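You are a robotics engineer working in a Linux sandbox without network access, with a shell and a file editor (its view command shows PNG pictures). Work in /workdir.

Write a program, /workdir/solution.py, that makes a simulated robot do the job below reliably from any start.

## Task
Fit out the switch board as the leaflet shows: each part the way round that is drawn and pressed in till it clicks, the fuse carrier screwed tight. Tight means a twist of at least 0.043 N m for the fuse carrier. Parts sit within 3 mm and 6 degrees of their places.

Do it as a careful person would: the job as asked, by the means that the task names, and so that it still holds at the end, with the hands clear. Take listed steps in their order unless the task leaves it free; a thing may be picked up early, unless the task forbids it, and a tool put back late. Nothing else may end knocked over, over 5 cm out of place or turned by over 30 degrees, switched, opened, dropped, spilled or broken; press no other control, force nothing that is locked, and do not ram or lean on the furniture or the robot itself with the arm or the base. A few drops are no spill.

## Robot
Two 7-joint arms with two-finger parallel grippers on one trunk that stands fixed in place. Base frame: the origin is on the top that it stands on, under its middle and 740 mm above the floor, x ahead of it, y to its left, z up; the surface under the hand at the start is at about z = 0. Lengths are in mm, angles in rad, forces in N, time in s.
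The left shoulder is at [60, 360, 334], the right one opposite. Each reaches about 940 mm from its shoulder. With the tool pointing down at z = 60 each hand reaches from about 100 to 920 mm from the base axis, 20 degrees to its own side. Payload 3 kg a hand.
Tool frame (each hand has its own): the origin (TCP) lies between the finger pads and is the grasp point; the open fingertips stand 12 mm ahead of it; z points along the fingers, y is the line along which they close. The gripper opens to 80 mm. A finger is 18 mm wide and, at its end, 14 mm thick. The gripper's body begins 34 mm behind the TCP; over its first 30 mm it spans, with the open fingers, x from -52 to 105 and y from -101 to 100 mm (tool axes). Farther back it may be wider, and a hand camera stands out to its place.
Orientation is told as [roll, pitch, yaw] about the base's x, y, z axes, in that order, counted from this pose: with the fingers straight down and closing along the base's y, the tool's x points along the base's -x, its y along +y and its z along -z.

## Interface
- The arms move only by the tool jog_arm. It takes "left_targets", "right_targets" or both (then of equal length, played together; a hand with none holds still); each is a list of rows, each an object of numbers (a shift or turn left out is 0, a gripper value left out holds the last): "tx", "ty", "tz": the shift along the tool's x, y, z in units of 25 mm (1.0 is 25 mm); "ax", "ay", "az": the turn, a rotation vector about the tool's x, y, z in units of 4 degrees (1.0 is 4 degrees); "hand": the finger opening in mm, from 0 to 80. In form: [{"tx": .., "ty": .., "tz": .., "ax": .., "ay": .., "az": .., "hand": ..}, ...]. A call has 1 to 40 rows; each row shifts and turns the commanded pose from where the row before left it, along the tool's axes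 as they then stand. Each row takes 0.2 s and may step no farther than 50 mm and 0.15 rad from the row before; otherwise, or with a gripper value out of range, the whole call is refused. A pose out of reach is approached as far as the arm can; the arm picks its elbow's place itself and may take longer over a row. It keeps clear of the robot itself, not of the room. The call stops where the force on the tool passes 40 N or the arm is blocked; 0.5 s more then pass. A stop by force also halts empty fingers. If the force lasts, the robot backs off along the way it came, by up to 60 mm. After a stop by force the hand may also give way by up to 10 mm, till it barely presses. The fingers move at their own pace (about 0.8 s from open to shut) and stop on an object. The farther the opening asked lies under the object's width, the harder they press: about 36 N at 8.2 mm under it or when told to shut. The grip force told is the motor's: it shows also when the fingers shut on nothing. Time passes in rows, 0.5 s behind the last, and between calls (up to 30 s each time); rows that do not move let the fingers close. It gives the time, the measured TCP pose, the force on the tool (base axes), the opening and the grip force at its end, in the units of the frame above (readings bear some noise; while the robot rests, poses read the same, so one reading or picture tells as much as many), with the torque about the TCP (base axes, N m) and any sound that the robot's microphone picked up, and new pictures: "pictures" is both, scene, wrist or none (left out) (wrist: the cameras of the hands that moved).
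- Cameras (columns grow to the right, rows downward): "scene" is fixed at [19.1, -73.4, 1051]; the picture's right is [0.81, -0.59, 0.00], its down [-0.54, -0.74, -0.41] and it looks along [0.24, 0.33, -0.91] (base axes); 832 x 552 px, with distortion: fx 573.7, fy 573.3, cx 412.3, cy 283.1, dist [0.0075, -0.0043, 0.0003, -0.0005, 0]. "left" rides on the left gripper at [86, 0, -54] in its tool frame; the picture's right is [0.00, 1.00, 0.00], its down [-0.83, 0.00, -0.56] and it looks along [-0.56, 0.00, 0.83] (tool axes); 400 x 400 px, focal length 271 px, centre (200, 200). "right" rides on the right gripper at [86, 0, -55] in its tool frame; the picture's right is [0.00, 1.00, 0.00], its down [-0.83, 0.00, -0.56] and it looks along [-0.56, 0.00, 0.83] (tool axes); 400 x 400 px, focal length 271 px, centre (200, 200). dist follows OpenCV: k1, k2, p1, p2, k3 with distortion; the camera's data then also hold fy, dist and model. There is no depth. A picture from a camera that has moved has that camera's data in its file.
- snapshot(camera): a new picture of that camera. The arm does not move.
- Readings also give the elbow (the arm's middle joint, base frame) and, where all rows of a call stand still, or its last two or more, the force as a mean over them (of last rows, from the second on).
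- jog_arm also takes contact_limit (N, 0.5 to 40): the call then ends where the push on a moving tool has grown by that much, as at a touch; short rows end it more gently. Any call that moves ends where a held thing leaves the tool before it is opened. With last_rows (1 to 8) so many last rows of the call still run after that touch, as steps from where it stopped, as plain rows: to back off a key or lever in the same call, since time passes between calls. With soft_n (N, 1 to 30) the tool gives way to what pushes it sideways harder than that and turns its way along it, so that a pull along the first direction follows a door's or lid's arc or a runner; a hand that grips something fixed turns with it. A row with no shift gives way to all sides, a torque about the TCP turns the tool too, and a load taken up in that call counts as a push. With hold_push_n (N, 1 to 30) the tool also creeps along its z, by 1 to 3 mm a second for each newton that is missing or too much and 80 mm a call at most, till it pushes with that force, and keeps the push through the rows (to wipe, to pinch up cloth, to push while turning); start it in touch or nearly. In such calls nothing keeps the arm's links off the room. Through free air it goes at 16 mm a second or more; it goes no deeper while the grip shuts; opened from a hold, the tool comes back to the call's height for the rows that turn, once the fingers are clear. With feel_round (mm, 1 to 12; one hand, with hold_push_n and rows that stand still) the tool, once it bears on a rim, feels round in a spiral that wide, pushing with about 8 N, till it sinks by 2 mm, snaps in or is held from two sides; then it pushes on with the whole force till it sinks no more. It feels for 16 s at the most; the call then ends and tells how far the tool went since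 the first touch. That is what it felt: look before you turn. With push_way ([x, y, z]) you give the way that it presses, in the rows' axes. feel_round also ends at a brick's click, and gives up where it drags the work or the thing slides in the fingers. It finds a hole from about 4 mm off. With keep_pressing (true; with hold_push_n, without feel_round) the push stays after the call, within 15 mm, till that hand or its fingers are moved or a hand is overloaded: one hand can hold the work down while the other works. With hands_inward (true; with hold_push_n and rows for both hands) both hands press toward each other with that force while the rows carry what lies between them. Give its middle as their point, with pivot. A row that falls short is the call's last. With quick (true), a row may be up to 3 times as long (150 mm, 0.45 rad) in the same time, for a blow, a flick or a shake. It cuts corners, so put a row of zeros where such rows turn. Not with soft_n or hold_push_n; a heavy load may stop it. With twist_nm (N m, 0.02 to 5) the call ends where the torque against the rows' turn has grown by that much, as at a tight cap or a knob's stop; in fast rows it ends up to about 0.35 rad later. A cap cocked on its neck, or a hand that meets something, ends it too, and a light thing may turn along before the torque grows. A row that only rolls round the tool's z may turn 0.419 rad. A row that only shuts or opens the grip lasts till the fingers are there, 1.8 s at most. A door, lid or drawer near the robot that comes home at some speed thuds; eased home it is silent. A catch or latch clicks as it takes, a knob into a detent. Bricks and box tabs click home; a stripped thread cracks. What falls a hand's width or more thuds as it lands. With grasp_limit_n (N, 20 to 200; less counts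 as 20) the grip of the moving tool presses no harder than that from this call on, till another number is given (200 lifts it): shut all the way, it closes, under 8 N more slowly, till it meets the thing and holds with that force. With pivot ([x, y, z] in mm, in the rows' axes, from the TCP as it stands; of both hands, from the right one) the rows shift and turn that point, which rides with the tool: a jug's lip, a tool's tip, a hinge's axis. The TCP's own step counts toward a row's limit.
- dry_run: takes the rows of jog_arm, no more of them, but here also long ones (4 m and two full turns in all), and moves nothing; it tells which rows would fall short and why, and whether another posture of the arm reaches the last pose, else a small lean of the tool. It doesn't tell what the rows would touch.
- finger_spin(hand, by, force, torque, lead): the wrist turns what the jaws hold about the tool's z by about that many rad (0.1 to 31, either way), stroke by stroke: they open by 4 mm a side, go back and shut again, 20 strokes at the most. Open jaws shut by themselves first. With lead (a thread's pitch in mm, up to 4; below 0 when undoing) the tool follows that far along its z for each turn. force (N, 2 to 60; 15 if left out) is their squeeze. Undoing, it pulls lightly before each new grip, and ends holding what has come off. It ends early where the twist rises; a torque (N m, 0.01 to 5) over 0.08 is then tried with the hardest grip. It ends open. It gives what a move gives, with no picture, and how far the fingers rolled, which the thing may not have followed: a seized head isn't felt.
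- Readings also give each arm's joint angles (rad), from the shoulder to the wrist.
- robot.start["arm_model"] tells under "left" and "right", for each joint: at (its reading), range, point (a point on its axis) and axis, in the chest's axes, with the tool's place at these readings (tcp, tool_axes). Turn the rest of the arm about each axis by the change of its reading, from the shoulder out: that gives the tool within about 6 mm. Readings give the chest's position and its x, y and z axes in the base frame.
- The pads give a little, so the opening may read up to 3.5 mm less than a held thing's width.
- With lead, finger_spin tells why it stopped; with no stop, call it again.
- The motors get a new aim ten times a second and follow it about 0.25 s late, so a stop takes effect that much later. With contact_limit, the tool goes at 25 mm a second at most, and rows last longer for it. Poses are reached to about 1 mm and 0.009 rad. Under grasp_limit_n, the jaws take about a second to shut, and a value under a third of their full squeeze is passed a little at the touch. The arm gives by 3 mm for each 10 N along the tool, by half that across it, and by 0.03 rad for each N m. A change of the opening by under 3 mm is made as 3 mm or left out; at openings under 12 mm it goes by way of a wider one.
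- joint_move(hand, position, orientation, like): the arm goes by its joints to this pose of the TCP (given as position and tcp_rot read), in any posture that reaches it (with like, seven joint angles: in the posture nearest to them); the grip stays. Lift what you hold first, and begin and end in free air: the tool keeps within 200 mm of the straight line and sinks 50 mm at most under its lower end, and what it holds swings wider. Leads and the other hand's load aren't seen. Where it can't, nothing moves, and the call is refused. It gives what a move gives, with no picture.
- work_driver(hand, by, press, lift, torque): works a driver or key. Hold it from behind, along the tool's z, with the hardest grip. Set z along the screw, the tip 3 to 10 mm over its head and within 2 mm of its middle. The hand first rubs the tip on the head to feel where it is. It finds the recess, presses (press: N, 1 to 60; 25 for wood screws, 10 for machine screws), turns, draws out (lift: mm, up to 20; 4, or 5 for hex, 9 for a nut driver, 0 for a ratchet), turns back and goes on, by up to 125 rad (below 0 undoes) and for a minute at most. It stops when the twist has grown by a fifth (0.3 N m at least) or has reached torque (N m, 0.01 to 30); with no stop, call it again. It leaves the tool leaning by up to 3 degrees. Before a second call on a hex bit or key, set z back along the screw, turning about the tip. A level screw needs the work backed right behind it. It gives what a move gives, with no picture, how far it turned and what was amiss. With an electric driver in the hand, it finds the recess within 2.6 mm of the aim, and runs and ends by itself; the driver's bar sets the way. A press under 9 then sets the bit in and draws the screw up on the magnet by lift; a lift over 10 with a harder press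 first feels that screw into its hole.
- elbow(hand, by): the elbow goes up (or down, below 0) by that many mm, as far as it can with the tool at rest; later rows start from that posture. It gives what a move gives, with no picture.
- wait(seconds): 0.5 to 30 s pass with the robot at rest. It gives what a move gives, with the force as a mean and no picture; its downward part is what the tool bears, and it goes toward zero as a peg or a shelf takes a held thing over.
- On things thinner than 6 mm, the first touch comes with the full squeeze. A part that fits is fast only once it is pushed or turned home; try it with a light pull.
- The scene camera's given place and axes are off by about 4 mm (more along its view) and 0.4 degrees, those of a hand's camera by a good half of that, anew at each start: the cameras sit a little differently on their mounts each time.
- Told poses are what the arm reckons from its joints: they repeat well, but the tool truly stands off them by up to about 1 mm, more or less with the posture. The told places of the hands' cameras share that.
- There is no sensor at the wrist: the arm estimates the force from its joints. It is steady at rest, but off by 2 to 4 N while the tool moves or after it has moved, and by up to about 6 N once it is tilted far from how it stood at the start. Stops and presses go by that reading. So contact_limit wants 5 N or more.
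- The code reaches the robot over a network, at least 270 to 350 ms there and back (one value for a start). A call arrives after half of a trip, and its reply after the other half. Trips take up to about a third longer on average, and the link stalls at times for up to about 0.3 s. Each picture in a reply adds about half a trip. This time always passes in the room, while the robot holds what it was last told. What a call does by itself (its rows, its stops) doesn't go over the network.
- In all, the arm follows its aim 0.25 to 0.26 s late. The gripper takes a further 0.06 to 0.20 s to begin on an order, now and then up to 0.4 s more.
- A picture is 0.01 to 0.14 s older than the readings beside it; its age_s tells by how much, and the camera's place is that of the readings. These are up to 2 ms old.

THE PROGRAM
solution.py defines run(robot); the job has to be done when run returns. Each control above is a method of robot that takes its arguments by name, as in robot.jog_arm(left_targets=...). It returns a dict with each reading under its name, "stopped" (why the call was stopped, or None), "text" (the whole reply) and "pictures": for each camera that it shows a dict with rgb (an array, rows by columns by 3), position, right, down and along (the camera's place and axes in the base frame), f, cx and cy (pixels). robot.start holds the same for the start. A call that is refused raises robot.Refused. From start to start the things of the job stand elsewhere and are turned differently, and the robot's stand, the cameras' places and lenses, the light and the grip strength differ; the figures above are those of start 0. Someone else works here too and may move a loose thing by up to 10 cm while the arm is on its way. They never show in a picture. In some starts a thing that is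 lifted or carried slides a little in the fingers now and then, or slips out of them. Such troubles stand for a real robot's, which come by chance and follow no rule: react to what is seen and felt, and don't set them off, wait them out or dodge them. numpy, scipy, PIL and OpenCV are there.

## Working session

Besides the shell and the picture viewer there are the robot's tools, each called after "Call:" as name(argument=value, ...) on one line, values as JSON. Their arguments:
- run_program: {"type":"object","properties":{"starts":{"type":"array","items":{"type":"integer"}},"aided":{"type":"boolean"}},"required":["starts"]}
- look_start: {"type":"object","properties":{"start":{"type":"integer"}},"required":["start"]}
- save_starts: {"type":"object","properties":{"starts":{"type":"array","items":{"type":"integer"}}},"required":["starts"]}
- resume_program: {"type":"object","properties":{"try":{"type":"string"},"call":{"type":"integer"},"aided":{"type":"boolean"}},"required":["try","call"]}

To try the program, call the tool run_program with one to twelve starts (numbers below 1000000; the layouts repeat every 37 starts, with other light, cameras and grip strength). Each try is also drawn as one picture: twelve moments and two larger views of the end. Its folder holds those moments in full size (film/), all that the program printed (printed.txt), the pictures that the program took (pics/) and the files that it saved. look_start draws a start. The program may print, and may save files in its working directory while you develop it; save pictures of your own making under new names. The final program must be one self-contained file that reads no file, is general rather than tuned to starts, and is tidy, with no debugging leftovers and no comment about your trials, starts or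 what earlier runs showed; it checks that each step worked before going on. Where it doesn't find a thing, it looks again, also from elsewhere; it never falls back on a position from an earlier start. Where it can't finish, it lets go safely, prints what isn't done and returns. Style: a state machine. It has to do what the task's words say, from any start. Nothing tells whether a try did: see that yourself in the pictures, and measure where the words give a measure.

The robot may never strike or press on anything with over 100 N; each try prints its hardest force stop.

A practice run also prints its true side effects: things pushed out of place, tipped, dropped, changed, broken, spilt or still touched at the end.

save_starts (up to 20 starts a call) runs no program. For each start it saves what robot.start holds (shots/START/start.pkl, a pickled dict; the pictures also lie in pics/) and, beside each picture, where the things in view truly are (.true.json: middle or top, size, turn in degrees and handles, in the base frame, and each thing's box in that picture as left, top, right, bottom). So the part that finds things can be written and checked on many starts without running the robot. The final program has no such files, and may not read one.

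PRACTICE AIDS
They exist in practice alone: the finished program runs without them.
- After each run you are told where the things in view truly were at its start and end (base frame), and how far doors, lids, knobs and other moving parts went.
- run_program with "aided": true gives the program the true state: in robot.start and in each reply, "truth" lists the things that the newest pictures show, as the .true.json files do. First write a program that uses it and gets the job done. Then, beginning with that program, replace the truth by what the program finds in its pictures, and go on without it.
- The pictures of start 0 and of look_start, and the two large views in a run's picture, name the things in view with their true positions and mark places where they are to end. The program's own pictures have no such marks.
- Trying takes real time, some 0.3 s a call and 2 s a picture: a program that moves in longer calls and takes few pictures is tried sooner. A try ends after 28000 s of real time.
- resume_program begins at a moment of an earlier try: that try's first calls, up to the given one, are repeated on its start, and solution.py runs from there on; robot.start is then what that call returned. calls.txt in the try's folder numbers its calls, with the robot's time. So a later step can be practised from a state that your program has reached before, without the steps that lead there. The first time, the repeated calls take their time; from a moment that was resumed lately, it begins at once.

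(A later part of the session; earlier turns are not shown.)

Call:
run_program(starts=[44,46,47,48,49,50], aided=true)

```text
start 44: the program ran to its end; ended at 1288 s after 628 calls; force stops 0; side effects: none; picture: runs/028_start44/film.png
truly, at the start (base frame, mm): wooden back box middle [308.0, 80.0, 25.0], turned -90.0 degrees; grid plate middle [404.0, 370.0, 8.0], turned 176.0 degrees; white switch middle [164.0, -273.0, 11.0], turned 4.0 degrees; white switch middle [217.0, -76.0, 11.0], turned 80.0 degrees; white switch middle [85.0, 92.0, 11.0], turned 64.0 degrees; white switch middle [480.0, -246.0, 11.0], turned 143.0 degrees; fan regulator middle [409.0, 224.0, 22.0], turned 53.0 degrees; socket module middle [443.0, 57.0, 16.0], turned 125.0 degrees; red switch middle [101.0, -12.0, 11.0], turned 145.0 degrees; pilot lamp middle [316.0, -112.0, 11.0], turned -72.0 degrees; fuse holder middle [313.0, -192.0, 11.0], turned -155.0 degrees; charging port middle [132.0, -84.0, 11.0], turned -5.0 degrees; fuse carrier middle [305.0, 223.0, 8.0], turned -92.0 degrees; regulator knob middle [168.0, 59.0, 8.0], turned 21.0 degrees; leaflet middle [588.0, 55.0, 133.0], turned -90.0 degrees; fuse stand middle [213.0, 335.0, 12.0], turned -90.0 degrees
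truly, at the end (base frame, mm): wooden back box middle [308.0, 77.0, 25.0], turned -90.0 degrees; grid plate middle [308.0, 77.0, 50.0], turned 90.0 degrees; white switch middle [271.0, 89.0, 55.0], turned 90.0 degrees; white switch middle [271.0, 42.0, 54.0], turned 90.0 degrees; white switch middle [271.0, 66.0, 54.0], turned 90.0 degrees; white switch middle [271.0, 19.0, 54.0], turned 90.0 degrees; fan regulator middle [271.0, 124.0, 58.0], turned 90.0 degrees; socket module middle [345.0, 30.0, 52.0], turned 90.0 degrees; red switch middle [345.0, 65.0, 54.0], turned 90.0 degrees; pilot lamp middle [345.0, 89.0, 53.0], turned 89.0 degrees; fuse holder middle [346.0, 112.0, 52.0], turned 90.0 degrees; charging port middle [346.0, 136.0, 53.0], turned 89.0 degrees; fuse carrier middle [346.0, 112.0, 66.0], turned -126.0 degrees; regulator knob middle [271.0, 124.0, 77.0], turned -65.0 degrees; drive middle [332.0, 645.0, 58.0], turned -180.0 degrees; network card middle [279.0, 644.0, 36.0], turned 180.0 degrees
END #626 1288s fitted 13 cpu 139

start 46: the program ran to its end; ended at 1461 s after 722 calls; force stops 0; side effects: none; picture: runs/028_start46/film.png
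truly, at the start (base frame, mm): wooden back box middle [415.0, 456.0, 25.0], turned -2.0 degrees; grid plate middle [423.0, 672.0, 8.0], turned -77.0 degrees; white switch middle [188.0, 432.0, 11.0], turned -89.0 degrees; white switch middle [373.0, 155.0, 11.0], turned 59.0 degrees; white switch middle [232.0, 373.0, 11.0], turned -91.0 degrees; white switch middle [541.0, 91.0, 11.0], turned -166.0 degrees; fan regulator middle [373.0, 265.0, 22.0], turned -11.0 degrees; socket module middle [286.0, 305.0, 16.0], turned 20.0 degrees; red switch middle [403.0, 71.0, 11.0], turned 118.0 degrees; pilot lamp middle [207.0, 242.0, 11.0], turned -172.0 degrees; fuse holder middle [495.0, 178.0, 11.0], turned 68.0 degrees; fuse carrier middle [189.0, 690.0, 8.0], turned 76.0 degrees; regulator knob middle [292.0, 213.0, 8.0], turned 117.0 degrees; leaflet middle [643.0, 479.0, 133.0], turned -90.0 degrees; key chart middle [587.0, -210.0, 133.0], turned -90.0 degrees; key cap middle [356.0, 5.0, 7.0], turned -113.0 degrees
truly, at the end (base frame, mm): wooden back box middle [438.0, 159.0, 25.0], turned -138.0 degrees; grid plate middle [438.0, 159.0, 50.0], turned -138.0 degrees; white switch middle [454.0, 124.0, 55.0], turned -138.0 degrees; white switch middle [489.0, 155.0, 54.0], turned -137.0 degrees; white switch middle [471.0, 140.0, 55.0], turned -138.0 degrees; white switch middle [507.0, 171.0, 55.0], turned -138.0 degrees; fan regulator middle [428.0, 101.0, 58.0], turned -138.0 degrees; socket module middle [448.0, 218.0, 52.0], turned -138.0 degrees; red switch middle [422.0, 195.0, 55.0], turned -138.0 degrees; pilot lamp middle [405.0, 179.0, 54.0], turned -138.0 degrees; fuse holder middle [387.0, 163.0, 53.0], turned -138.0 degrees; charging port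 middle [370.0, 148.0, 53.0], turned -138.0 degrees; fuse carrier middle [387.0, 163.0, 66.0], turned -101.0 degrees; regulator knob middle [428.0, 101.0, 77.0], turned 106.0 degrees; fuse stand middle [263.0, 685.0, 12.0], turned -90.0 degrees
END #717 1461s fitted 13 cpu 137

start 47: the program ran to its end; ended at 1215 s after 606 calls; force stops 0; side effects: none; picture: runs/028_start47/film.png
truly, at the start (base frame, mm): wooden back box middle [420.0, 131.0, 25.0], turned 177.0 degrees; grid plate middle [402.0, 392.0, 8.0], turned 75.0 degrees; white switch middle [363.0, -30.0, 11.0], turned -16.0 degrees; white switch middle [297.0, -159.0, 11.0], turned 127.0 degrees; white switch middle [262.0, 57.0, 11.0], turned -73.0 degrees; white switch middle [489.0, -21.0, 11.0], turned 103.0 degrees; fan regulator middle [173.0, 104.0, 22.0], turned 159.0 degrees; socket module middle [524.0, -251.0, 16.0], turned 60.0 degrees; red switch middle [192.0, -4.0, 11.0], turned -22.0 degrees; pilot lamp middle [416.0, -178.0, 11.0], turned -167.0 degrees; fuse holder middle [211.0, 319.0, 11.0], turned -17.0 degrees; charging port middle [489.0, -91.0, 11.0], turned 164.0 degrees; fuse carrier middle [200.0, 254.0, 8.0], turned 156.0 degrees; regulator knob middle [263.0, 192.0, 8.0], turned 22.0 degrees; leaflet middle [641.0, 117.0, 133.0], turned -93.0 degrees; key chart middle [587.0, -510.0, 133.0], turned -90.0 degrees
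truly, at the end (base frame, mm): wooden back box middle [420.0, 131.0, 25.0], turned 177.0 degrees; grid plate middle [420.0, 131.0, 50.0], turned -2.0 degrees; white switch middle [410.0, 169.0, 54.0], turned -2.0 degrees; white switch middle [386.0, 170.0, 54.0], turned -2.0 degrees; white switch middle [433.0, 168.0, 54.0], turned -2.0 degrees; white switch middle [363.0, 171.0, 54.0], turned -2.0 degrees; fan regulator middle [469.0, 166.0, 58.0], turned -2.0 degrees; socket module middle [371.0, 96.0, 52.0], turned -2.0 degrees; red switch middle [407.0, 95.0, 55.0], turned -2.0 degrees; pilot lamp middle [430.0, 94.0, 54.0], turned -3.0 degrees; fuse holder middle [454.0, 93.0, 53.0], turned -2.0 degrees; charging port middle [477.0, 92.0, 53.0], turned -3.0 degrees; fuse carrier middle [454.0, 93.0, 67.0], turned -129.0 degrees; regulator knob middle [469.0, 166.0, 77.0], turned 9.0 degrees; network card middle [329.0, 694.0, 36.0], turned 180.0 degrees; drive middle [382.0, 595.0, 58.0], turned -180.0 degrees
END #603 1215s fitted 13 cpu 99

start 48: the program ran to its end; ended at 987 s after 371 calls; force stops 0; side effects: none; picture: runs/028_start48/film.png
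truly, at the start (base frame, mm): wooden back box middle [284.0, 92.0, 25.0], turned -105.0 degrees; grid plate middle [347.0, 318.0, 8.0], turned 173.0 degrees; white switch middle [117.0, -29.0, 11.0], turned -43.0 degrees; white switch middle [219.0, -80.0, 11.0], turned -61.0 degrees; white switch middle [267.0, -185.0, 11.0], turned -1.0 degrees; white switch middle [276.0, -265.0, 11.0], turned -108.0 degrees; fan regulator middle [474.0, -287.0, 22.0], turned 42.0 degrees; socket module middle [401.0, -83.0, 16.0], turned -54.0 degrees; red switch middle [455.0, 84.0, 11.0], turned -69.0 degrees; pilot lamp middle [173.0, -170.0, 11.0], turned 35.0 degrees; fuse holder middle [67.0, -189.0, 11.0], turned -110.0 degrees; charging port middle [313.0, -117.0, 11.0], turned -108.0 degrees; fuse carrier middle [85.0, 37.0, 8.0], turned 132.0 degrees; regulator knob middle [65.0, 208.0, 8.0], turned -163.0 degrees; leaflet middle [592.0, 80.0, 133.0], turned -90.0 degrees; key chart middle [537.0, -560.0, 133.0], turned -90.0 degrees
truly, at the end (base frame, mm): wooden back box middle [283.0, 93.0, 25.0], turned -105.0 degrees; grid plate middle [287.0, 40.0, 58.0], turned -134.0 degrees; white switch middle [412.0, 11.0, 11.0], turned -43.0 degrees; white switch middle [219.0, -80.0, 11.0], turned -61.0 degrees; white switch middle [267.0, -185.0, 11.0], turned -1.0 degrees; white switch middle [276.0, -265.0, 11.0], turned -108.0 degrees; fan regulator middle [474.0, -287.0, 22.0], turned 42.0 degrees; socket module middle [401.0, -83.0, 16.0], turned -54.0 degrees; red switch middle [455.0, 84.0, 11.0], turned -69.0 degrees; pilot lamp middle [173.0, -170.0, 11.0], turned 35.0 degrees; fuse holder middle [67.0, -189.0, 11.0], turned -110.0 degrees; charging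 port middle [313.0, -117.0, 11.0], turned -108.0 degrees; fuse carrier middle [393.0, -206.0, 8.0], turned -96.0 degrees; regulator knob middle [65.0, 208.0, 8.0], turned -163.0 degrees; drive middle [332.0, 645.0, 58.0], turned -180.0 degrees; network card middle [279.0, 644.0, 36.0], turned 180.0 degrees
END #371 986s fitted 0 cpu 140

start 49: the program ran to its end; ended at 999 s after 370 calls; force stops 0; side effects: none; picture: runs/028_start49/film.png
truly, at the start (base frame, mm): wooden back box middle [348.0, 87.0, 25.0], turned 87.0 degrees; grid plate middle [354.0, 303.0, 8.0], turned -86.0 degrees; white switch middle [245.0, -56.0, 11.0], turned 121.0 degrees; white switch middle [261.0, -178.0, 11.0], turned 44.0 degrees; white switch middle [183.0, 94.0, 11.0], turned 92.0 degrees; white switch middle [371.0, -294.0, 11.0], turned 61.0 degrees; fan regulator middle [431.0, -221.0, 22.0], turned 16.0 degrees; socket module middle [450.0, -134.0, 16.0], turned 78.0 degrees; red switch middle [162.0, -114.0, 11.0], turned -153.0 degrees; pilot lamp middle [126.0, -12.0, 11.0], turned -74.0 degrees; fuse holder middle [344.0, -139.0, 11.0], turned 115.0 degrees; charging port middle [112.0, 154.0, 11.0], turned 99.0 degrees; fuse carrier middle [474.0, 154.0, 8.0], turned -11.0 degrees; regulator knob middle [210.0, 252.0, 8.0], turned -33.0 degrees; leaflet middle [592.0, 130.0, 133.0], turned -90.0 degrees; key chart middle [537.0, -510.0, 133.0], turned -90.0 degrees
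truly, at the end (base frame, mm): wooden back box middle [348.0, 87.0, 25.0], turned 87.0 degrees; grid plate middle [354.0, 303.0, 8.0], turned -86.0 degrees; white switch middle [245.0, -56.0, 11.0], turned 121.0 degrees; white switch middle [261.0, -178.0, 11.0], turned 44.0 degrees; white switch middle [183.0, 94.0, 11.0], turned 92.0 degrees; white switch middle [371.0, -294.0, 11.0], turned 61.0 degrees; fan regulator middle [431.0, -221.0, 22.0], turned 16.0 degrees; socket module middle [450.0, -134.0, 16.0], turned 78.0 degrees; red switch middle [162.0, -114.0, 11.0], turned -153.0 degrees; pilot lamp middle [126.0, -12.0, 11.0], turned -74.0 degrees; fuse holder middle [344.0, -139.0, 11.0], turned 115.0 degrees; charging port middle [112.0, 154.0, 11.0], turned 99.0 degrees; fuse carrier middle [474.0, 154.0, 8.0], turned -11.0 degrees; regulator knob middle [210.0, 252.0, 8.0], turned -33.0 degrees; drive middle [332.0, 595.0, 58.0], turned -180.0 degrees; key chart middle [537.0, -510.0, 133.0], turned -90.0 degrees
END #370 999s fitted 0 cpu 283

start 50: the program ran to its end; ended at 827 s after 359 calls; force stops 0; side effects: none; picture: runs/028_start50/film.png
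truly, at the start (base frame, mm): wooden back box middle [357.0, 197.0, 25.0], turned 90.0 degrees; grid plate middle [423.0, 430.0, 8.0], turned -93.0 degrees; white switch middle [436.0, 0.0, 11.0], turned 164.0 degrees; white switch middle [172.0, 253.0, 11.0], turned 135.0 degrees; white switch middle [357.0, -95.0, 11.0], turned 171.0 degrees; white switch middle [100.0, -6.0, 11.0], turned -157.0 degrees; fan regulator middle [486.0, 229.0, 22.0], turned -68.0 degrees; socket module middle [86.0, 150.0, 16.0], turned -139.0 degrees; red switch middle [250.0, 11.0, 11.0], turned -115.0 degrees; pilot lamp middle [555.0, -63.0, 11.0], turned -141.0 degrees; fuse holder middle [487.0, 152.0, 11.0], turned -72.0 degrees; charging port middle [198.0, -81.0, 11.0], turned -96.0 degrees; fuse carrier middle [206.0, 139.0, 8.0], turned -78.0 degrees; regulator knob middle [141.0, 512.0, 8.0], turned 121.0 degrees; drive middle [382.0, 695.0, 58.0], turned -180.0 degrees; fuse stand middle [263.0, 485.0, 12.0], turned -90.0 degrees
truly, at the end (base frame, mm): wooden back box middle [357.0, 197.0, 25.0], turned 90.0 degrees; grid plate middle [470.0, 520.0, 8.0], turned -93.0 degrees; white switch middle [436.0, 0.0, 11.0], turned 164.0 degrees; white switch middle [172.0, 253.0, 11.0], turned 135.0 degrees; white switch middle [357.0, -95.0, 11.0], turned 171.0 degrees; white switch middle [100.0, -6.0, 11.0], turned -157.0 degrees; fan regulator middle [486.0, 229.0, 22.0], turned -68.0 degrees; socket module middle [86.0, 150.0, 16.0], turned -139.0 degrees; red switch middle [250.0, 11.0, 11.0], turned -115.0 degrees; pilot lamp middle [555.0, -63.0, 11.0], turned -141.0 degrees; fuse holder middle [487.0, 152.0, 11.0], turned -72.0 degrees; charging port middle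 [198.0, -81.0, 11.0], turned -96.0 degrees; fuse carrier middle [206.0, 139.0, 8.0], turned -78.0 degrees; regulator knob middle [141.0, 512.0, 8.0], turned 121.0 degrees; drive middle [382.0, 695.0, 58.0], turned -180.0 degrees; wireless adaptor middle [276.0, 695.0, 28.0], turned -90.0 degrees
END #359 827s fitted 0 cpu 146
```

```bash
cd /workdir && wc -l src/*.py && ls runs | tail -20
```

```text
    75 src/00_head.py
   167 src/10_parts.py
   230 src/20_vision.py
   417 src/25_room.py
   145 src/30_arm.py
   376 src/35_motion.py
   326 src/40_plan.py
   382 src/50_job.py
  2118 total
023_start8
024_start8
025_start1
025_start5
026_start1
026_start2
026_start3
026_start5
027_start37
027_start41
027_start43
027_start44
027_start46
027_start47
028_start44
028_start46
028_start47
028_start48
028_start49
028_start50
```

```bash
cd /workdir && python3 dev/show.py 028_start48 | head -120 | cut -c1-220
```

```text
== 028_start48
  Ri Su Fe Se Fe Se Fe In
#69  #69 follow back box False [0.42] [0. 0. 0.] 0.0 
#69 INSERT: the board is not where it was
  Re Lo In
#82  #82 follow back box False [0.34] [0. 0. 0.] 0.0 
#82 INSERT: the board is not where it was
  Re Lo In
#95  #95 joint_move stopped (right hand): the held thing left the tool; the commanded pose is now the measured {} F [2.0, 1.0, -0.3] w 0.0
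#95 INSERT: the grid plate slipped out of the fingers
  Re Lo
#101  #101 follow back box False [0.48] [0. 0. 0.] 0.0 
#101 CHOOSE: no grid plate is in sight
  Re Su
#125  #125 follow back box False [0.43] [0. 0. 0.] 0.0 
#125 CHOOSE: no grid plate is in sight
  Re Su
#149  #149 follow back box False [0.45] [0. 0. 0.] 0.0 
#149 CHOOSE: no grid plate is in sight
  Re Su
#173  #173 follow back box False [0.43] [0. 0. 0.] 0.0 
#173 CHOOSE: no grid plate is in sight
  Re Su
#197  #197 follow back box False [0.47] [0. 0. 0.] 0.0 
#197 CHOOSE: no grid plate is in sight
  Re Su
#197 CHOOSE: no grid plate is in sight
  Re Su
#221 CHOOSE: no grid plate is in sight
  Re Su
#271  #271 follow back box False [0.47] [0. 0. 0.] 0.0 
#271 CHOOSE: no grid plate is in sight
  Re Su
#271 CHOOSE: no grid plate is in sight
  Re Su
#321  #321 follow back box False [0.47] [0. 0. 0.] 0.0 
#321 CHOOSE: no grid plate is in sight
  Re Su
#345  #345 follow back box False [0.48] [0. 0. 0.] 0.0 
#345 CHOOSE: no grid plate is in sight
  Re Su
#369  #369 follow back box False [0.49] [0. 0. 0.] 0.0 
#369 CHOOSE: no grid plate is in sight
  Re Fi
#369 Not done: the grid plate is not fitted.
#369 Not done: the white switch is not fitted.
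#369 Not done: the white switch is not fitted.
#369 Not done: the white switch is not fitted.
#369 Not done: the white switch is not fitted.
#369 Not done: the fan regulator is not fitted.
#369 Not done: the socket is not fitted.
#369 Not done: the red switch is not fitted.
#369 Not done: the pilot lamp is not fitted.
#369 Not done: the fuse holder is not fitted.
#369 Not done: the charging port is not fitted.
#369 Not done: the fuse carrier is not fitted.
#369 Not done: the knob is not fitted.
#369 END #371 986s fitted 0 cpu 140
```

```bash
cd /workdir && cat src/00_head.py src/10_parts.py src/20_vision.py
```

```text
"""Fits out the modular switch board with two arms, as its leaflet shows.

Lengths are in mm, angles in rad, poses are 4 x 4 matrices in the base frame.
"""
import collections
import copy
import enum
import itertools

import cv2
import numpy as np
from scipy.optimize import linear_sum_assignment
from scipy.spatial import ConvexHull
from scipy.spatial.transform import Rotation

# ----------------------------------------------------------------------------
# Geometry
# ----------------------------------------------------------------------------

X, Y, Z = np.eye(3)
DEG = np.pi / 180


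def shift(x=0.0, y=0.0, z=0.0):
    pose = np.eye(4)
    pose[:3, 3] = x, y, z
    return pose


def turn(axis, angle=1.0):
    pose = np.eye(4)
    pose[:3, :3] = Rotation.from_rotvec(np.multiply(axis, angle)).as_matrix()
    return pose


def frame(x, y, z, origin=(0, 0, 0)):
    pose = np.eye(4)
    pose[:3] = np.column_stack([x, y, z, origin])
    pose[:3, :3] = Rotation.from_matrix(pose[:3, :3]).as_matrix()
    return pose


inv = np.linalg.inv


def apply(pose, points):
    return np.asarray(points, float) @ pose[:3, :3].T + pose[:3, 3]


def norm(vectors):
    return np.linalg.norm(vectors, axis=-1)


def unit(vectors):
    return vectors / np.maximum(norm(vectors), 1e-9)[..., None]


def twist(start, end):
    """Shift and rotation vector from one pose to another, in the first one's axes."""
    step = inv(start) @ end
    return np.r_[step[:3, 3], Rotation.from_matrix(step[:3, :3]).as_rotvec()]


def moved(pose, step):
    return pose @ shift(*step[:3]) @ turn(step[3:])


def raised(pose, height):
    return shift(z=height) @ pose


def gap(a, b):
    return norm(a[:3, 3] - b[:3, 3])


# ----------------------------------------------------------------------------
# Shapes of the parts. A part's z points out of the board, its y the way of the
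# plate's arrow. The origin lies in the face on which the part comes to rest.
# ----------------------------------------------------------------------------

def prism(outline, z0, z1):
    return np.array([(x, y, z) for z in (z0, z1) for x, y in outline], float)


def block(width, length, z0, z1, x=0.0, y=0.0):
    corners = itertools.product((x - width / 2, x + width / 2), (y - length / 2, y + length / 2))
    return prism(list(corners), z0, z1)


def disc(diameter, z0, z1, x=0.0, y=0.0, sides=16):
    angles = np.arange(sides) * 2 * np.pi / sides
    return prism(np.c_[x + diameter / 2 * np.cos(angles), y + diameter / 2 * np.sin(angles)], z0, z1)


class Shape:
    """A union of coloured convex solids, with points sampled along its edges."""

    def __init__(self, solids, spacing=2.0):
        self.solids = solids
        self.colours = np.array([colour for _, colour in solids] + ["table"])
        self.corners = np.vstack([points for points, _ in solids])
        self.low, self.high = self.corners.min(0), self.corners.max(0)
        self.middle = (self.low + self.high) / 2
        hulls = [ConvexHull(points) for points, _ in solids]
        large = [(solid, hull.volume) for solid, hull in zip(solids, hulls) if hull.volume > 2500]
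        self.bulk = np.array([point for (points, _), _ in large for point in points])
        self.telltales = {paint: 0.12 * volume ** (2 / 3) for (_, paint), volume in large}
        planes = [np.unique(hull.equations.round(5) + 0.0, axis=0) for hull in hulls]
        self.first = np.cumsum([0] + [len(p) for p in planes[:-1]])
        self.planes = np.vstack(planes)
        self.owner = np.repeat(np.arange(len(solids)), [len(p) for p in planes])
        self.edges = self.sample_edges(hulls, spacing)

    def sample_edges(self, hulls, spacing):
        """Rows of point, tangent and the two faces' normals; seams are left out."""
        rows, covered = [], 0.5
        for hull in hulls:
            for i, j in np.ndindex(hull.neighbors.shape):
                n1, n2 = hull.equations[[i, hull.neighbors[i, j]], :3]
                a, b = hull.points[np.delete(hull.simplices[i], j)]
                if i < hull.neighbors[i, j] and n1 @ n2 < 0.9999 and norm(b - a) > 0.3:
                    count, covered = divmod(covered + norm(b - a) / spacing, 1)
                    rows += [np.r_[a + (b - a) * (k + 0.5) / count, unit(b - a), n1, n2] for k in range(int(count))]
        rows = np.array(rows).reshape(-1, 4, 3)
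        point, _, n1, n2 = rows.transpose(1, 0, 2)
        own = self.colour_at(point - 0.02 * (n1 + n2))
        beside = [self.colour_at(point + 0.02 * way) for way in (n1 - n2, n2 - n1)]
        return rows[(beside[0] != own) & (beside[1] != own)]

    def colour_at(self, points):
        depth = np.maximum.reduceat(points @ self.planes[:, :3].T + self.planes[:, 3], self.first, axis=1)
        return self.colours[np.where(depth.min(1) < 0, depth.argmin(1), -1)]

    def cast(self, eye, rays):
        """How many ray lengths from the eye each ray meets the shape, and the colour and normal there."""
        rate = rays @ self.planes[:, :3].T
        rate[abs(rate) < 1e-9] = 1e-9
        reach = -(self.planes[:, :3] @ eye + self.planes[:, 3]) / rate
        entries = np.where(rate < 0, reach, 0)
        enter = np.maximum.reduceat(entries, self.first, axis=1)
        leave = np.minimum.reduceat(np.where(rate > 0, reach, np.inf), self.first, axis=1)
        enter[enter >= leave] = np.inf
        nearest, solid = enter.min(1), enter.argmin(1)
        face = np.where(self.owner == solid[:, None], entries, -1).argmax(1)
        return nearest, self.colours[np.where(np.isfinite(nearest), solid, -1)], self.planes[face, :3]


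PITCH, ROW, SLOT = 23.4, 37.0, 40.4
FLANGE, FLANGE_LENGTH = 10.0, 46.0
BODY, BODY_LENGTH = 22.0, 40.0
PLATE_SIZE, PLATE_THICK, RIM = (184.0, 160.0), 8.0, 8.0
BOX_HEIGHT, WALL = 50.0, 12.0
DECK = BOX_HEIGHT + PLATE_THICK
PRINT = 0.1


def module(units, colour, *details):
    width = units * PITCH - 3.4
    body = np.vstack([block(width, BODY_LENGTH, 3 - BODY, 0.4), block(width - 4, BODY_LENGTH - 4, -BODY, 3 - BODY)])
    return Shape([(body, "dark"), (block(units * PITCH - 0.9, FLANGE_LENGTH - 0.6, 0.4, FLANGE), colour), *details])


def switch(colour, mark):
    wedge = np.vstack([block(18, 20, FLANGE, FLANGE + 1, y=10), [(-9, 20, FLANGE + 4), (9, 20, FLANGE + 4)]])
    return module(1, colour, (wedge, colour), (block(18, 20, FLANGE, FLANGE + 1, y=-10), colour),
                  (block(13, 7, FLANGE + 1, FLANGE + 1 + PRINT, y=-13), mark))


def dot(diameter, x, y):
    return disc(diameter, FLANGE, FLANGE + PRINT, x, y, sides=12), "dark"


def label(width, length, y, colour):
    return block(width, length, FLANGE, FLANGE + PRINT, y=y), colour


def walls(width, length, thick, z0, z1):
    return ([block(width, thick, z0, z1, y=s * (length - thick) / 2) for s in (-1, 1)]
            + [block(thick, length - 2 * thick, z0, z1, x=s * (width - thick) / 2) for s in (-1, 1)])


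def back_box():
    lower, upper = walls(*PLATE_SIZE, WALL, 6, BOX_HEIGHT - 3), walls(*PLATE_SIZE, WALL - 2, 6, BOX_HEIGHT)
    solids = [block(*PLATE_SIZE, 0, 6)] + [np.vstack(pair) for pair in zip(lower, upper)]
    return Shape([(solid, "wood") for solid in solids], spacing=5.0)


def grid_plate():
    width, length = PLATE_SIZE
    slot, rib, z0 = SLOT, 3.0, -PLATE_THICK
    side = width / 2 - 3 * PITCH + rib / 2
    border = length / 2 - ROW - slot / 2
    bars = [block(width, 2 * ROW - slot, z0, 0)]
    for s in (-1, 1):
        bars.append(block(width, border, z0, 0, y=s * (length - border) / 2))
        bars += [block(side, slot, z0, 0, x=e * (width - side) / 2, y=s * ROW) for e in (-1, 1)]
        bars += [block(rib, slot, z0, 0, x=s * k * PITCH, y=s * ROW) for k in (-2, -1, 0, 1)]
    arrow = [prism([(-9, -2), (9, -2), (0, 7)], 0, PRINT), block(6.4, 5, 0, PRINT, y=-4.5)]
    rim = walls(width - 2 * WALL - 1, length - 2 * WALL - 1, 4, z0 - RIM, z0)
    return Shape([(bar, "grey") for bar in rim + bars] + [(part, "red") for part in arrow], spacing=4.0)


SHAPES = {
    "back box": back_box(),
    "grid plate": grid_plate(),
    "white switch": switch("white", "red"),
    "red switch": switch("red", "white"),
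    "pilot lamp": module(1, "white", (block(13, 28, FLANGE, FLANGE + 2), "green")),
    "fuse holder": module(1, "dark", dot(6, 0, 0), label(14, 5, -17, "yellow")),
    "charging port": module(1, "blue", label(13, 4, 8, "dark"), label(13, 4, -8, "dark")),
    "socket": module(2, "white", dot(7.5, 0, 11), dot(5.5, -9.5, -11), dot(5.5, 9.5, -11)),
    "fan regulator": module(2, "white", (np.vstack([disc(6, FLANGE, FLANGE + 8), [(0, 0, FLANGE + 11)]]), "steel"),
                            *[dot(1.6 + 0.66 * k, 18 * np.cos((215 - 50 * k) * DEG), 18 * np.sin((215 - 50 * k) * DEG))
                              for k in range(6)]),
    "fuse carrier": Shape([(disc(5, -20, -15), "steel"), (disc(5, -5, 0), "steel"), (disc(15.8, 0, 15), "orange")]),
    "knob": Shape([(disc(27.6, 0, 16), "dark")]),
    "fuse stand": Shape([(block(40, 40, 0, 24), "tan"), (disc(6, 24, 24 + PRINT), "dark")]),
}


OPEN, FINGERTIP = 80.0, 12.0


def finger_solids(opening):
    """The pads, tips and flaring shanks of both fingers, in the tool frame."""
    tip = block(19, 15, -11, FINGERTIP, y=opening / 2 + 7)
    shank = np.vstack([block(19, 6, -11, -10, y=opening / 2 + 12), block(23, 26, -34, -25, y=opening / 2 + 14)])
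    return [points * (1, side, 1) for points in (tip, shank) for side in (-1, 1)]


def finger_pads():
    """The dark pads of the open fingers, without the edges of their grooved faces."""
    pads = Shape([(block(17.4, 9.5, -5.3, 9.7, y=side * (OPEN + 9.5) / 2), "dark") for side in (-1, 1)]
                 + [(block(17, 1, -6, -5.3, y=side * (OPEN / 2 + 8.6)), "white") for side in (-1, 1)], spacing=0.7)
    _, y, z = pads.edges[:, 0].T
    pads.edges = pads.edges[(abs(y) > OPEN / 2 + 3) & (z > -5.4) & ((z > -5.2) | (abs(y) < OPEN / 2 + 8.3))]
    return pads


PADS = finger_pads()


# ----------------------------------------------------------------------------
# Pictures
# ----------------------------------------------------------------------------

# The tints that each paint passes through: lit, shaded, then in gloss or bounced light.
# A tint is three logarithms relative to the bench: brightness, red to green, blue to green.
PAINTS = {
    "table": ((0.2, 0.01, -0.01), (-0.55, 0.03, -0.03), (-0.3, -0.07, 0.07), (0.1, -0.06, 0.06)),
    "wood": ((-0.08, 0.06, 0.0), (-1.05, 0.23, -0.3)),
    "tan": ((0.4, -0.01, -0.17), (-0.65, 0.09, -0.3)),
    "dark": ((-0.3, -0.23, 0.23), (-1.4, -0.11, 0.09), (-1.9, 0.0, 0.0), (-1.15, 0.02, -0.03)),
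    "grey": ((0.5, -0.25, 0.25), (-0.6, -0.2, 0.18)),
    "steel": ((0.6, -0.2, 0.18), (-0.1, -0.19, 0.15)),
    "white": ((0.95, -0.22, 0.2), (-0.1, -0.16, 0.13), (0.3, -0.22, 0.2)),
    "red": ((0.1, 0.8, 0.17), (-0.75, 0.95, -0.05)),
    "blue": ((0.15, -0.6, 0.75), (-0.85, -0.45, 0.68)),
    "green": ((-0.2, -0.85, -0.35), (-0.95, -0.72, -0.55), (-0.85, -0.65, -0.22), (0.1, -0.45, 0.05)),
    "orange": ((0.3, 0.39, -0.55), (-0.6, 0.47, -0.8), (-1.05, 0.5, -0.86), (-0.1, 0.38, -0.45)),
    "yellow": ((0.4, -0.07, -0.65), (-0.7, 0.0, -0.58)),
}


def tints(rgb):
    logs = np.log(rgb + 6.0)
    return np.stack([np.log(rgb.mean(-1) + 6.0), logs[..., 0] - logs[..., 1], logs[..., 2] - logs[..., 1]], -1)


def likeness(tint, paint):
    """How well tints match a paint in any light, from 0 to 1."""
    stops = np.float32(PAINTS[paint])
    vivid = norm(stops[:2, 1:].mean(0) - (-0.2, 0.18))
    spread = np.float32([0.17, *[0.05 + 0.16 * max(vivid - 0.3, 0)] * 2])
    squares = np.inf
    for start, end in zip(stops, stops[1:]):
        offset, span = (tint - start) / spread, (end - start) / spread
        offset -= np.clip(offset @ span / (span @ span), 0, 1)[..., None] * span
        squares = np.minimum(squares, (offset ** 2).sum(-1))
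    return (1 + squares / 6) ** -2.5


def sample(image, pixels):
    """An image's values at an array of (column, row) places; 0 outside."""
    return cv2.remap(image, np.float32(pixels), None, cv2.INTER_LINEAR)


def fill_hull(image, pixels, value):
    cv2.fillConvexPoly(image, cv2.convexHull(np.int32(np.clip(pixels, -2000, 2000) * 16)), value, shift=4)


class View:
    """One picture of a hand's camera."""

    def __init__(self, hand, picture):
        self.hand, self.tool, self.opening = hand, hand.pose, hand.opening
        self.told = frame(picture["right"], picture["down"], picture["along"], picture["position"])
        self.focal, self.centre = picture["f"], np.array([picture["cx"], picture["cy"]]) - 0.5
        self.image = cv2.GaussianBlur(np.float32(picture["rgb"]), (0, 0), 0.7)
        self.clear = np.ones(self.image.shape[:2], np.float32)

    @property
    def camera(self):
        return self.told @ self.hand.mount

    @property
    def eye(self):
        return self.camera[:3, 3]

    def project(self, points):
        local = apply(inv(self.camera), points)
        return local[..., :2] / np.maximum(local[..., 2:], 1.0) * self.focal + self.centre

    def behind(self, *solids):
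        """This picture without what convex solids hide."""
        mask, view = np.ones_like(self.clear), copy.copy(self)
        for points in solids:
            fill_hull(mask, self.project(points), 0)
        view.clear = self.clear * cv2.erode(mask, np.ones((5, 5)))
        return view

    def behind_fingers(self):
        return self.behind(*[apply(self.tool, points) for points in finger_solids(self.opening)])

    def shows(self, points):
        return sample(self.clear, self.project(points)[None])[0] > 0.99

    def tints_at(self, points):
        """Tints relative to the bench at a grid of points, and which of them are in sight."""
        pixels = self.project(points)
        return tints(sample(self.image, pixels)) - np.float32(self.hand.bench), sample(self.clear, pixels) > 0.99

    def shade(self, paints, upward):
        """The colours that faces of these paints should have, by how far they face upward."""
        lit, shaded = np.array([PAINTS[paint][:2] for paint in paints]).reshape(-1, 2, 3).transpose(1, 0, 2)
        tint = shaded + (lit - shaded) * np.clip(upward, 0, 1)[:, None] + self.hand.bench
        ratios = np.exp(tint[:, [1, 1, 2]] * (1, 0, 1))
        return ratios / ratios.mean(1, keepdims=True) * np.exp(tint[:, :1])


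def bench_tint(views):
    """The tint of the bench before the robot, as one camera sees it."""
    points = np.stack(np.broadcast_arrays(np.arange(140, 430, 4.0)[:, None], np.arange(-330, 360, 4.0), 0.0), -1)
    pixels = [view.project(points) for view in views]
    tint = np.vstack([tints(sample(view.image, at))[sample(view.clear, at) > 0.99] for view, at in zip(views, pixels)])
    warmth = tint[:, 1] - tint[:, 2]
    return np.median(tint[abs(warmth - np.percentile(warmth, 60)) < 0.13], 0)


def calibrate(hand, views):
    """Learns how a hand's camera sees the bench, and from the finger pads how it sits on its mount."""
    hand.bench, hand.mount = bench_tint(views), np.eye(4)
    view = copy.copy(views[0])
    view.image, view.clear = np.median([each.image for each in views], 0), np.ones_like(view.clear)
    starts = [view.tool @ shift(x, y) for x in (-5, 0, 5) for y in (-3, 3)]
    pose, _ = best_fit(PADS, starts, [view], (8, 8, 8, 1e-4, 1e-4, 1e-4), view.tool, (14, 9, 5, 3, 2, 2), "white")
    pose, support = fit(PADS, pose, [view], (3, 3, 3, 0.003, 0.003, 0.003), view.tool, (2, 2), "white")
    if support > 0.45:
        hand.mount = inv(view.told) @ view.tool @ inv(pose) @ view.told


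def find_edges(shape, pose, view, reach, backdrop):
    """For each edge point in sight: where it is, how far off it shows (px), how clearly, and px per mm of shift."""
    eye = apply(inv(pose), view.eye)
    point, tangent, n1, n2 = shape.edges.transpose(1, 0, 2)
    rays = point - eye
    across = unit(np.cross(rays, tangent))
    sharp = ((n1 * n2).sum(1) < 0.8) | ((rays * n1).sum(1) * (rays * n2).sum(1) < 0)
    chosen = sharp & view.shows(apply(pose, point)) & (abs((unit(rays) * tangent).sum(1)) < 0.95)
    chosen[chosen] = shape.cast(eye, rays[chosen])[0] > 1 - 0.15 / norm(rays[chosen])
    point, across, rays = point[chosen], across[chosen], rays[chosen]
    if not len(point):
        return np.zeros((0, 3)), np.zeros(0), np.zeros(0), np.zeros((0, 3))
    colours, outline = [], False
    for side in (-0.3, 0.3):
        depth, paints, normals = shape.cast(eye, rays + side * across)
        missed = np.isinf(depth)
        colours.append(view.shade(np.where(missed, backdrop or "table", paints),
                                  np.where(missed, 0.75, normals @ pose[2, :3])))
        outline = outline | missed
    step = colours[1] - colours[0]
    hue = colours[1] / colours[1].mean(1, keepdims=True) - colours[0] / colours[0].mean(1, keepdims=True)
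    step = np.where((outline & (norm(hue) > 0.55))[:, None], 50 * hue, step)
    unsure = (outline & (backdrop is None)) | (norm(step) < 15)
    useful = outline | ~unsure
    places = apply(pose, point)
    pixels = view.project(places)
    rates = np.stack([view.project(places + 0.01 * axis) - pixels for axis in (X, Y, Z)], 1) / 0.01
    along = unit(np.einsum("ni,nij->nj", tangent[chosen] @ pose[:3, :3].T, rates))
    normal = along[:, ::-1] * (-1, 1)
    normal *= np.sign(np.einsum("ni,nij,nj->n", across @ pose[:3, :3].T, rates, normal))[:, None]
    offsets = np.arange(-reach - 1, reach + 1.01, 0.5)
    line = pixels[:, None] + normal[:, None] * offsets[:, None]
    profile = sum(sample(view.image, line + k * along[:, None]) for k in (-1, 0, 1)) / 3
    slope = profile[:, 2:] - profile[:, :-2]
    slope = np.where(unsure[:, None], norm(slope), (slope * unit(step)[:, None]).sum(-1))
    before, middle, after, offsets = slope[:, :-2], slope[:, 1:-1], slope[:, 2:], offsets[2:-2]
    peaks = np.where((middle >= before) & (middle > after), np.maximum(middle, 0), 0)
    best = np.arange(len(peaks)), (peaks * np.exp(-(offsets / reach) ** 2)).argmax(1)
    fine = 0.25 * (before - after)[best] / np.minimum((before - 2 * middle + after)[best], -1e-6)
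    useful &= sample(view.clear, line).min(1) > 0.99
    found = (places, offsets[best[1]] + np.clip(fine, -0.25, 0.25), np.minimum(peaks[best] / 12, 1) ** 2,
             np.einsum("nij,nj->ni", rates, normal))
    return tuple(values[useful] for values in found)


def fit(shape, guess, views, slack, axes=np.eye(4), reaches=(6, 4, 3, 2, 2, 1.5, 1.5), backdrop="table"):
    """The pose near a guess whose edges match the pictures, and the share of edges that do.

    slack tells how far the guess may be off along and about the given axes.
    """
    pivot = axes.copy()
    pivot[:3, 3] = apply(guess, shape.middle)
    stiffness, change, pose, support = 1 / np.square(slack), np.zeros(6), guess, 0.0
    for reach in reaches:
        found = [find_edges(shape, pose, view, reach, backdrop) for view in views]
        places, offsets, clearness, rates = (np.concatenate(column) for column in zip(*found))
        if len(places) < 8:
            return guess, 0.0
        rates = rates @ pivot[:3, :3]
        jacobian = np.c_[rates, np.cross(apply(inv(pivot), places) - change[:3], rates)]
        step = np.zeros(6)
        for scale in (reach / 2, reach / 3, reach / 4):
            weighted = jacobian.T * clearness / (1 + ((offsets - jacobian @ step) / scale) ** 2)
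            step = np.linalg.solve(weighted @ jacobian + np.diag(stiffness), weighted @ offsets - stiffness * change)
        change += step
        pose = moved(pivot, change) @ inv(pivot) @ guess
        support = np.mean((abs(offsets - jacobian @ step) < 0.8) & (clearness > 0.1))
    return pose, support


def best_fit(shape, guesses, *arguments, **options):
    return max((fit(shape, guess, *arguments, **options) for guess in guesses), key=lambda result: result[1])


def rate_guesses(guesses, views, cell, surround, offsets=np.zeros((1, 3)), radius=40.0):
    """How well painted (shape, pose) guesses, shifted by each offset, match the pictures.

    Gives the matching area in mm^2 (less what contradicts), and the area of each guess.
    surround tells how much it counts that the bench shows round a guess.
    """
    middle = np.mean([apply(pose, shape.middle) for shape, pose in guesses], 0)
    paints = ["table", *sorted({paint for shape, _ in guesses for _, paint in shape.solids})]
    half = int(radius / cell)
    wide = half + int(norm(offsets).max() / cell) + 1
    scores, areas = np.zeros((len(guesses), len(offsets))), np.zeros(len(guesses))
    for view in views:
        ahead = unit(middle - view.eye)
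        right = unit(np.cross(view.camera[:3, 1], ahead))
        sight, distance = frame(right, np.cross(ahead, right), ahead, view.eye), norm(middle - view.eye)
        steps = np.arange(-wide, wide + 1) * cell
        tint, seen = view.tints_at(apply(sight, np.stack(np.broadcast_arrays(steps, steps[:, None], distance), -1)))
        likes = np.array([likeness(tint, paint) for paint in paints])
        likes /= np.maximum(likes.max(0), 0.25)
        gains = likes - likes[0] - (1 - np.maximum(likes, likes[0])) / 2
        gains[0] = surround * (likes[0] - 1)
        windows = np.lib.stride_tricks.sliding_window_view(np.float32(gains * seen), (2 * half + 1,) * 2, (1, 2))
        column, row = np.round(offsets @ sight[:3, :2] / cell).astype(int).T + wide - half
        labels = np.zeros((len(guesses), 2 * half + 1, 2 * half + 1), np.uint8)
        for label, (shape, pose) in zip(labels, guesses):
            placing = inv(sight) @ pose
            height = inv(placing)[2, 3]
            for points, paint in sorted(shape.solids, key=lambda solid: -abs(solid[0][:, 2].mean() - height)):
                local = apply(placing, points)
                fill_hull(label, local[:, :2] / local[:, 2:] * distance / cell + half, paints.index(paint) + 1)
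            label[(cv2.dilate(label, np.ones((2 * round(3 / cell) + 1,) * 2)) > 0) & (label == 0)] = 1
        for k, window in enumerate(windows):
            scores += np.float32(labels == k + 1).reshape(len(labels), -1) @ window[row, column].reshape(len(row), -1).T
        areas += (labels > 1).sum((1, 2))
    return scores * cell ** 2 / len(views), areas * cell ** 2 / len(views)
```

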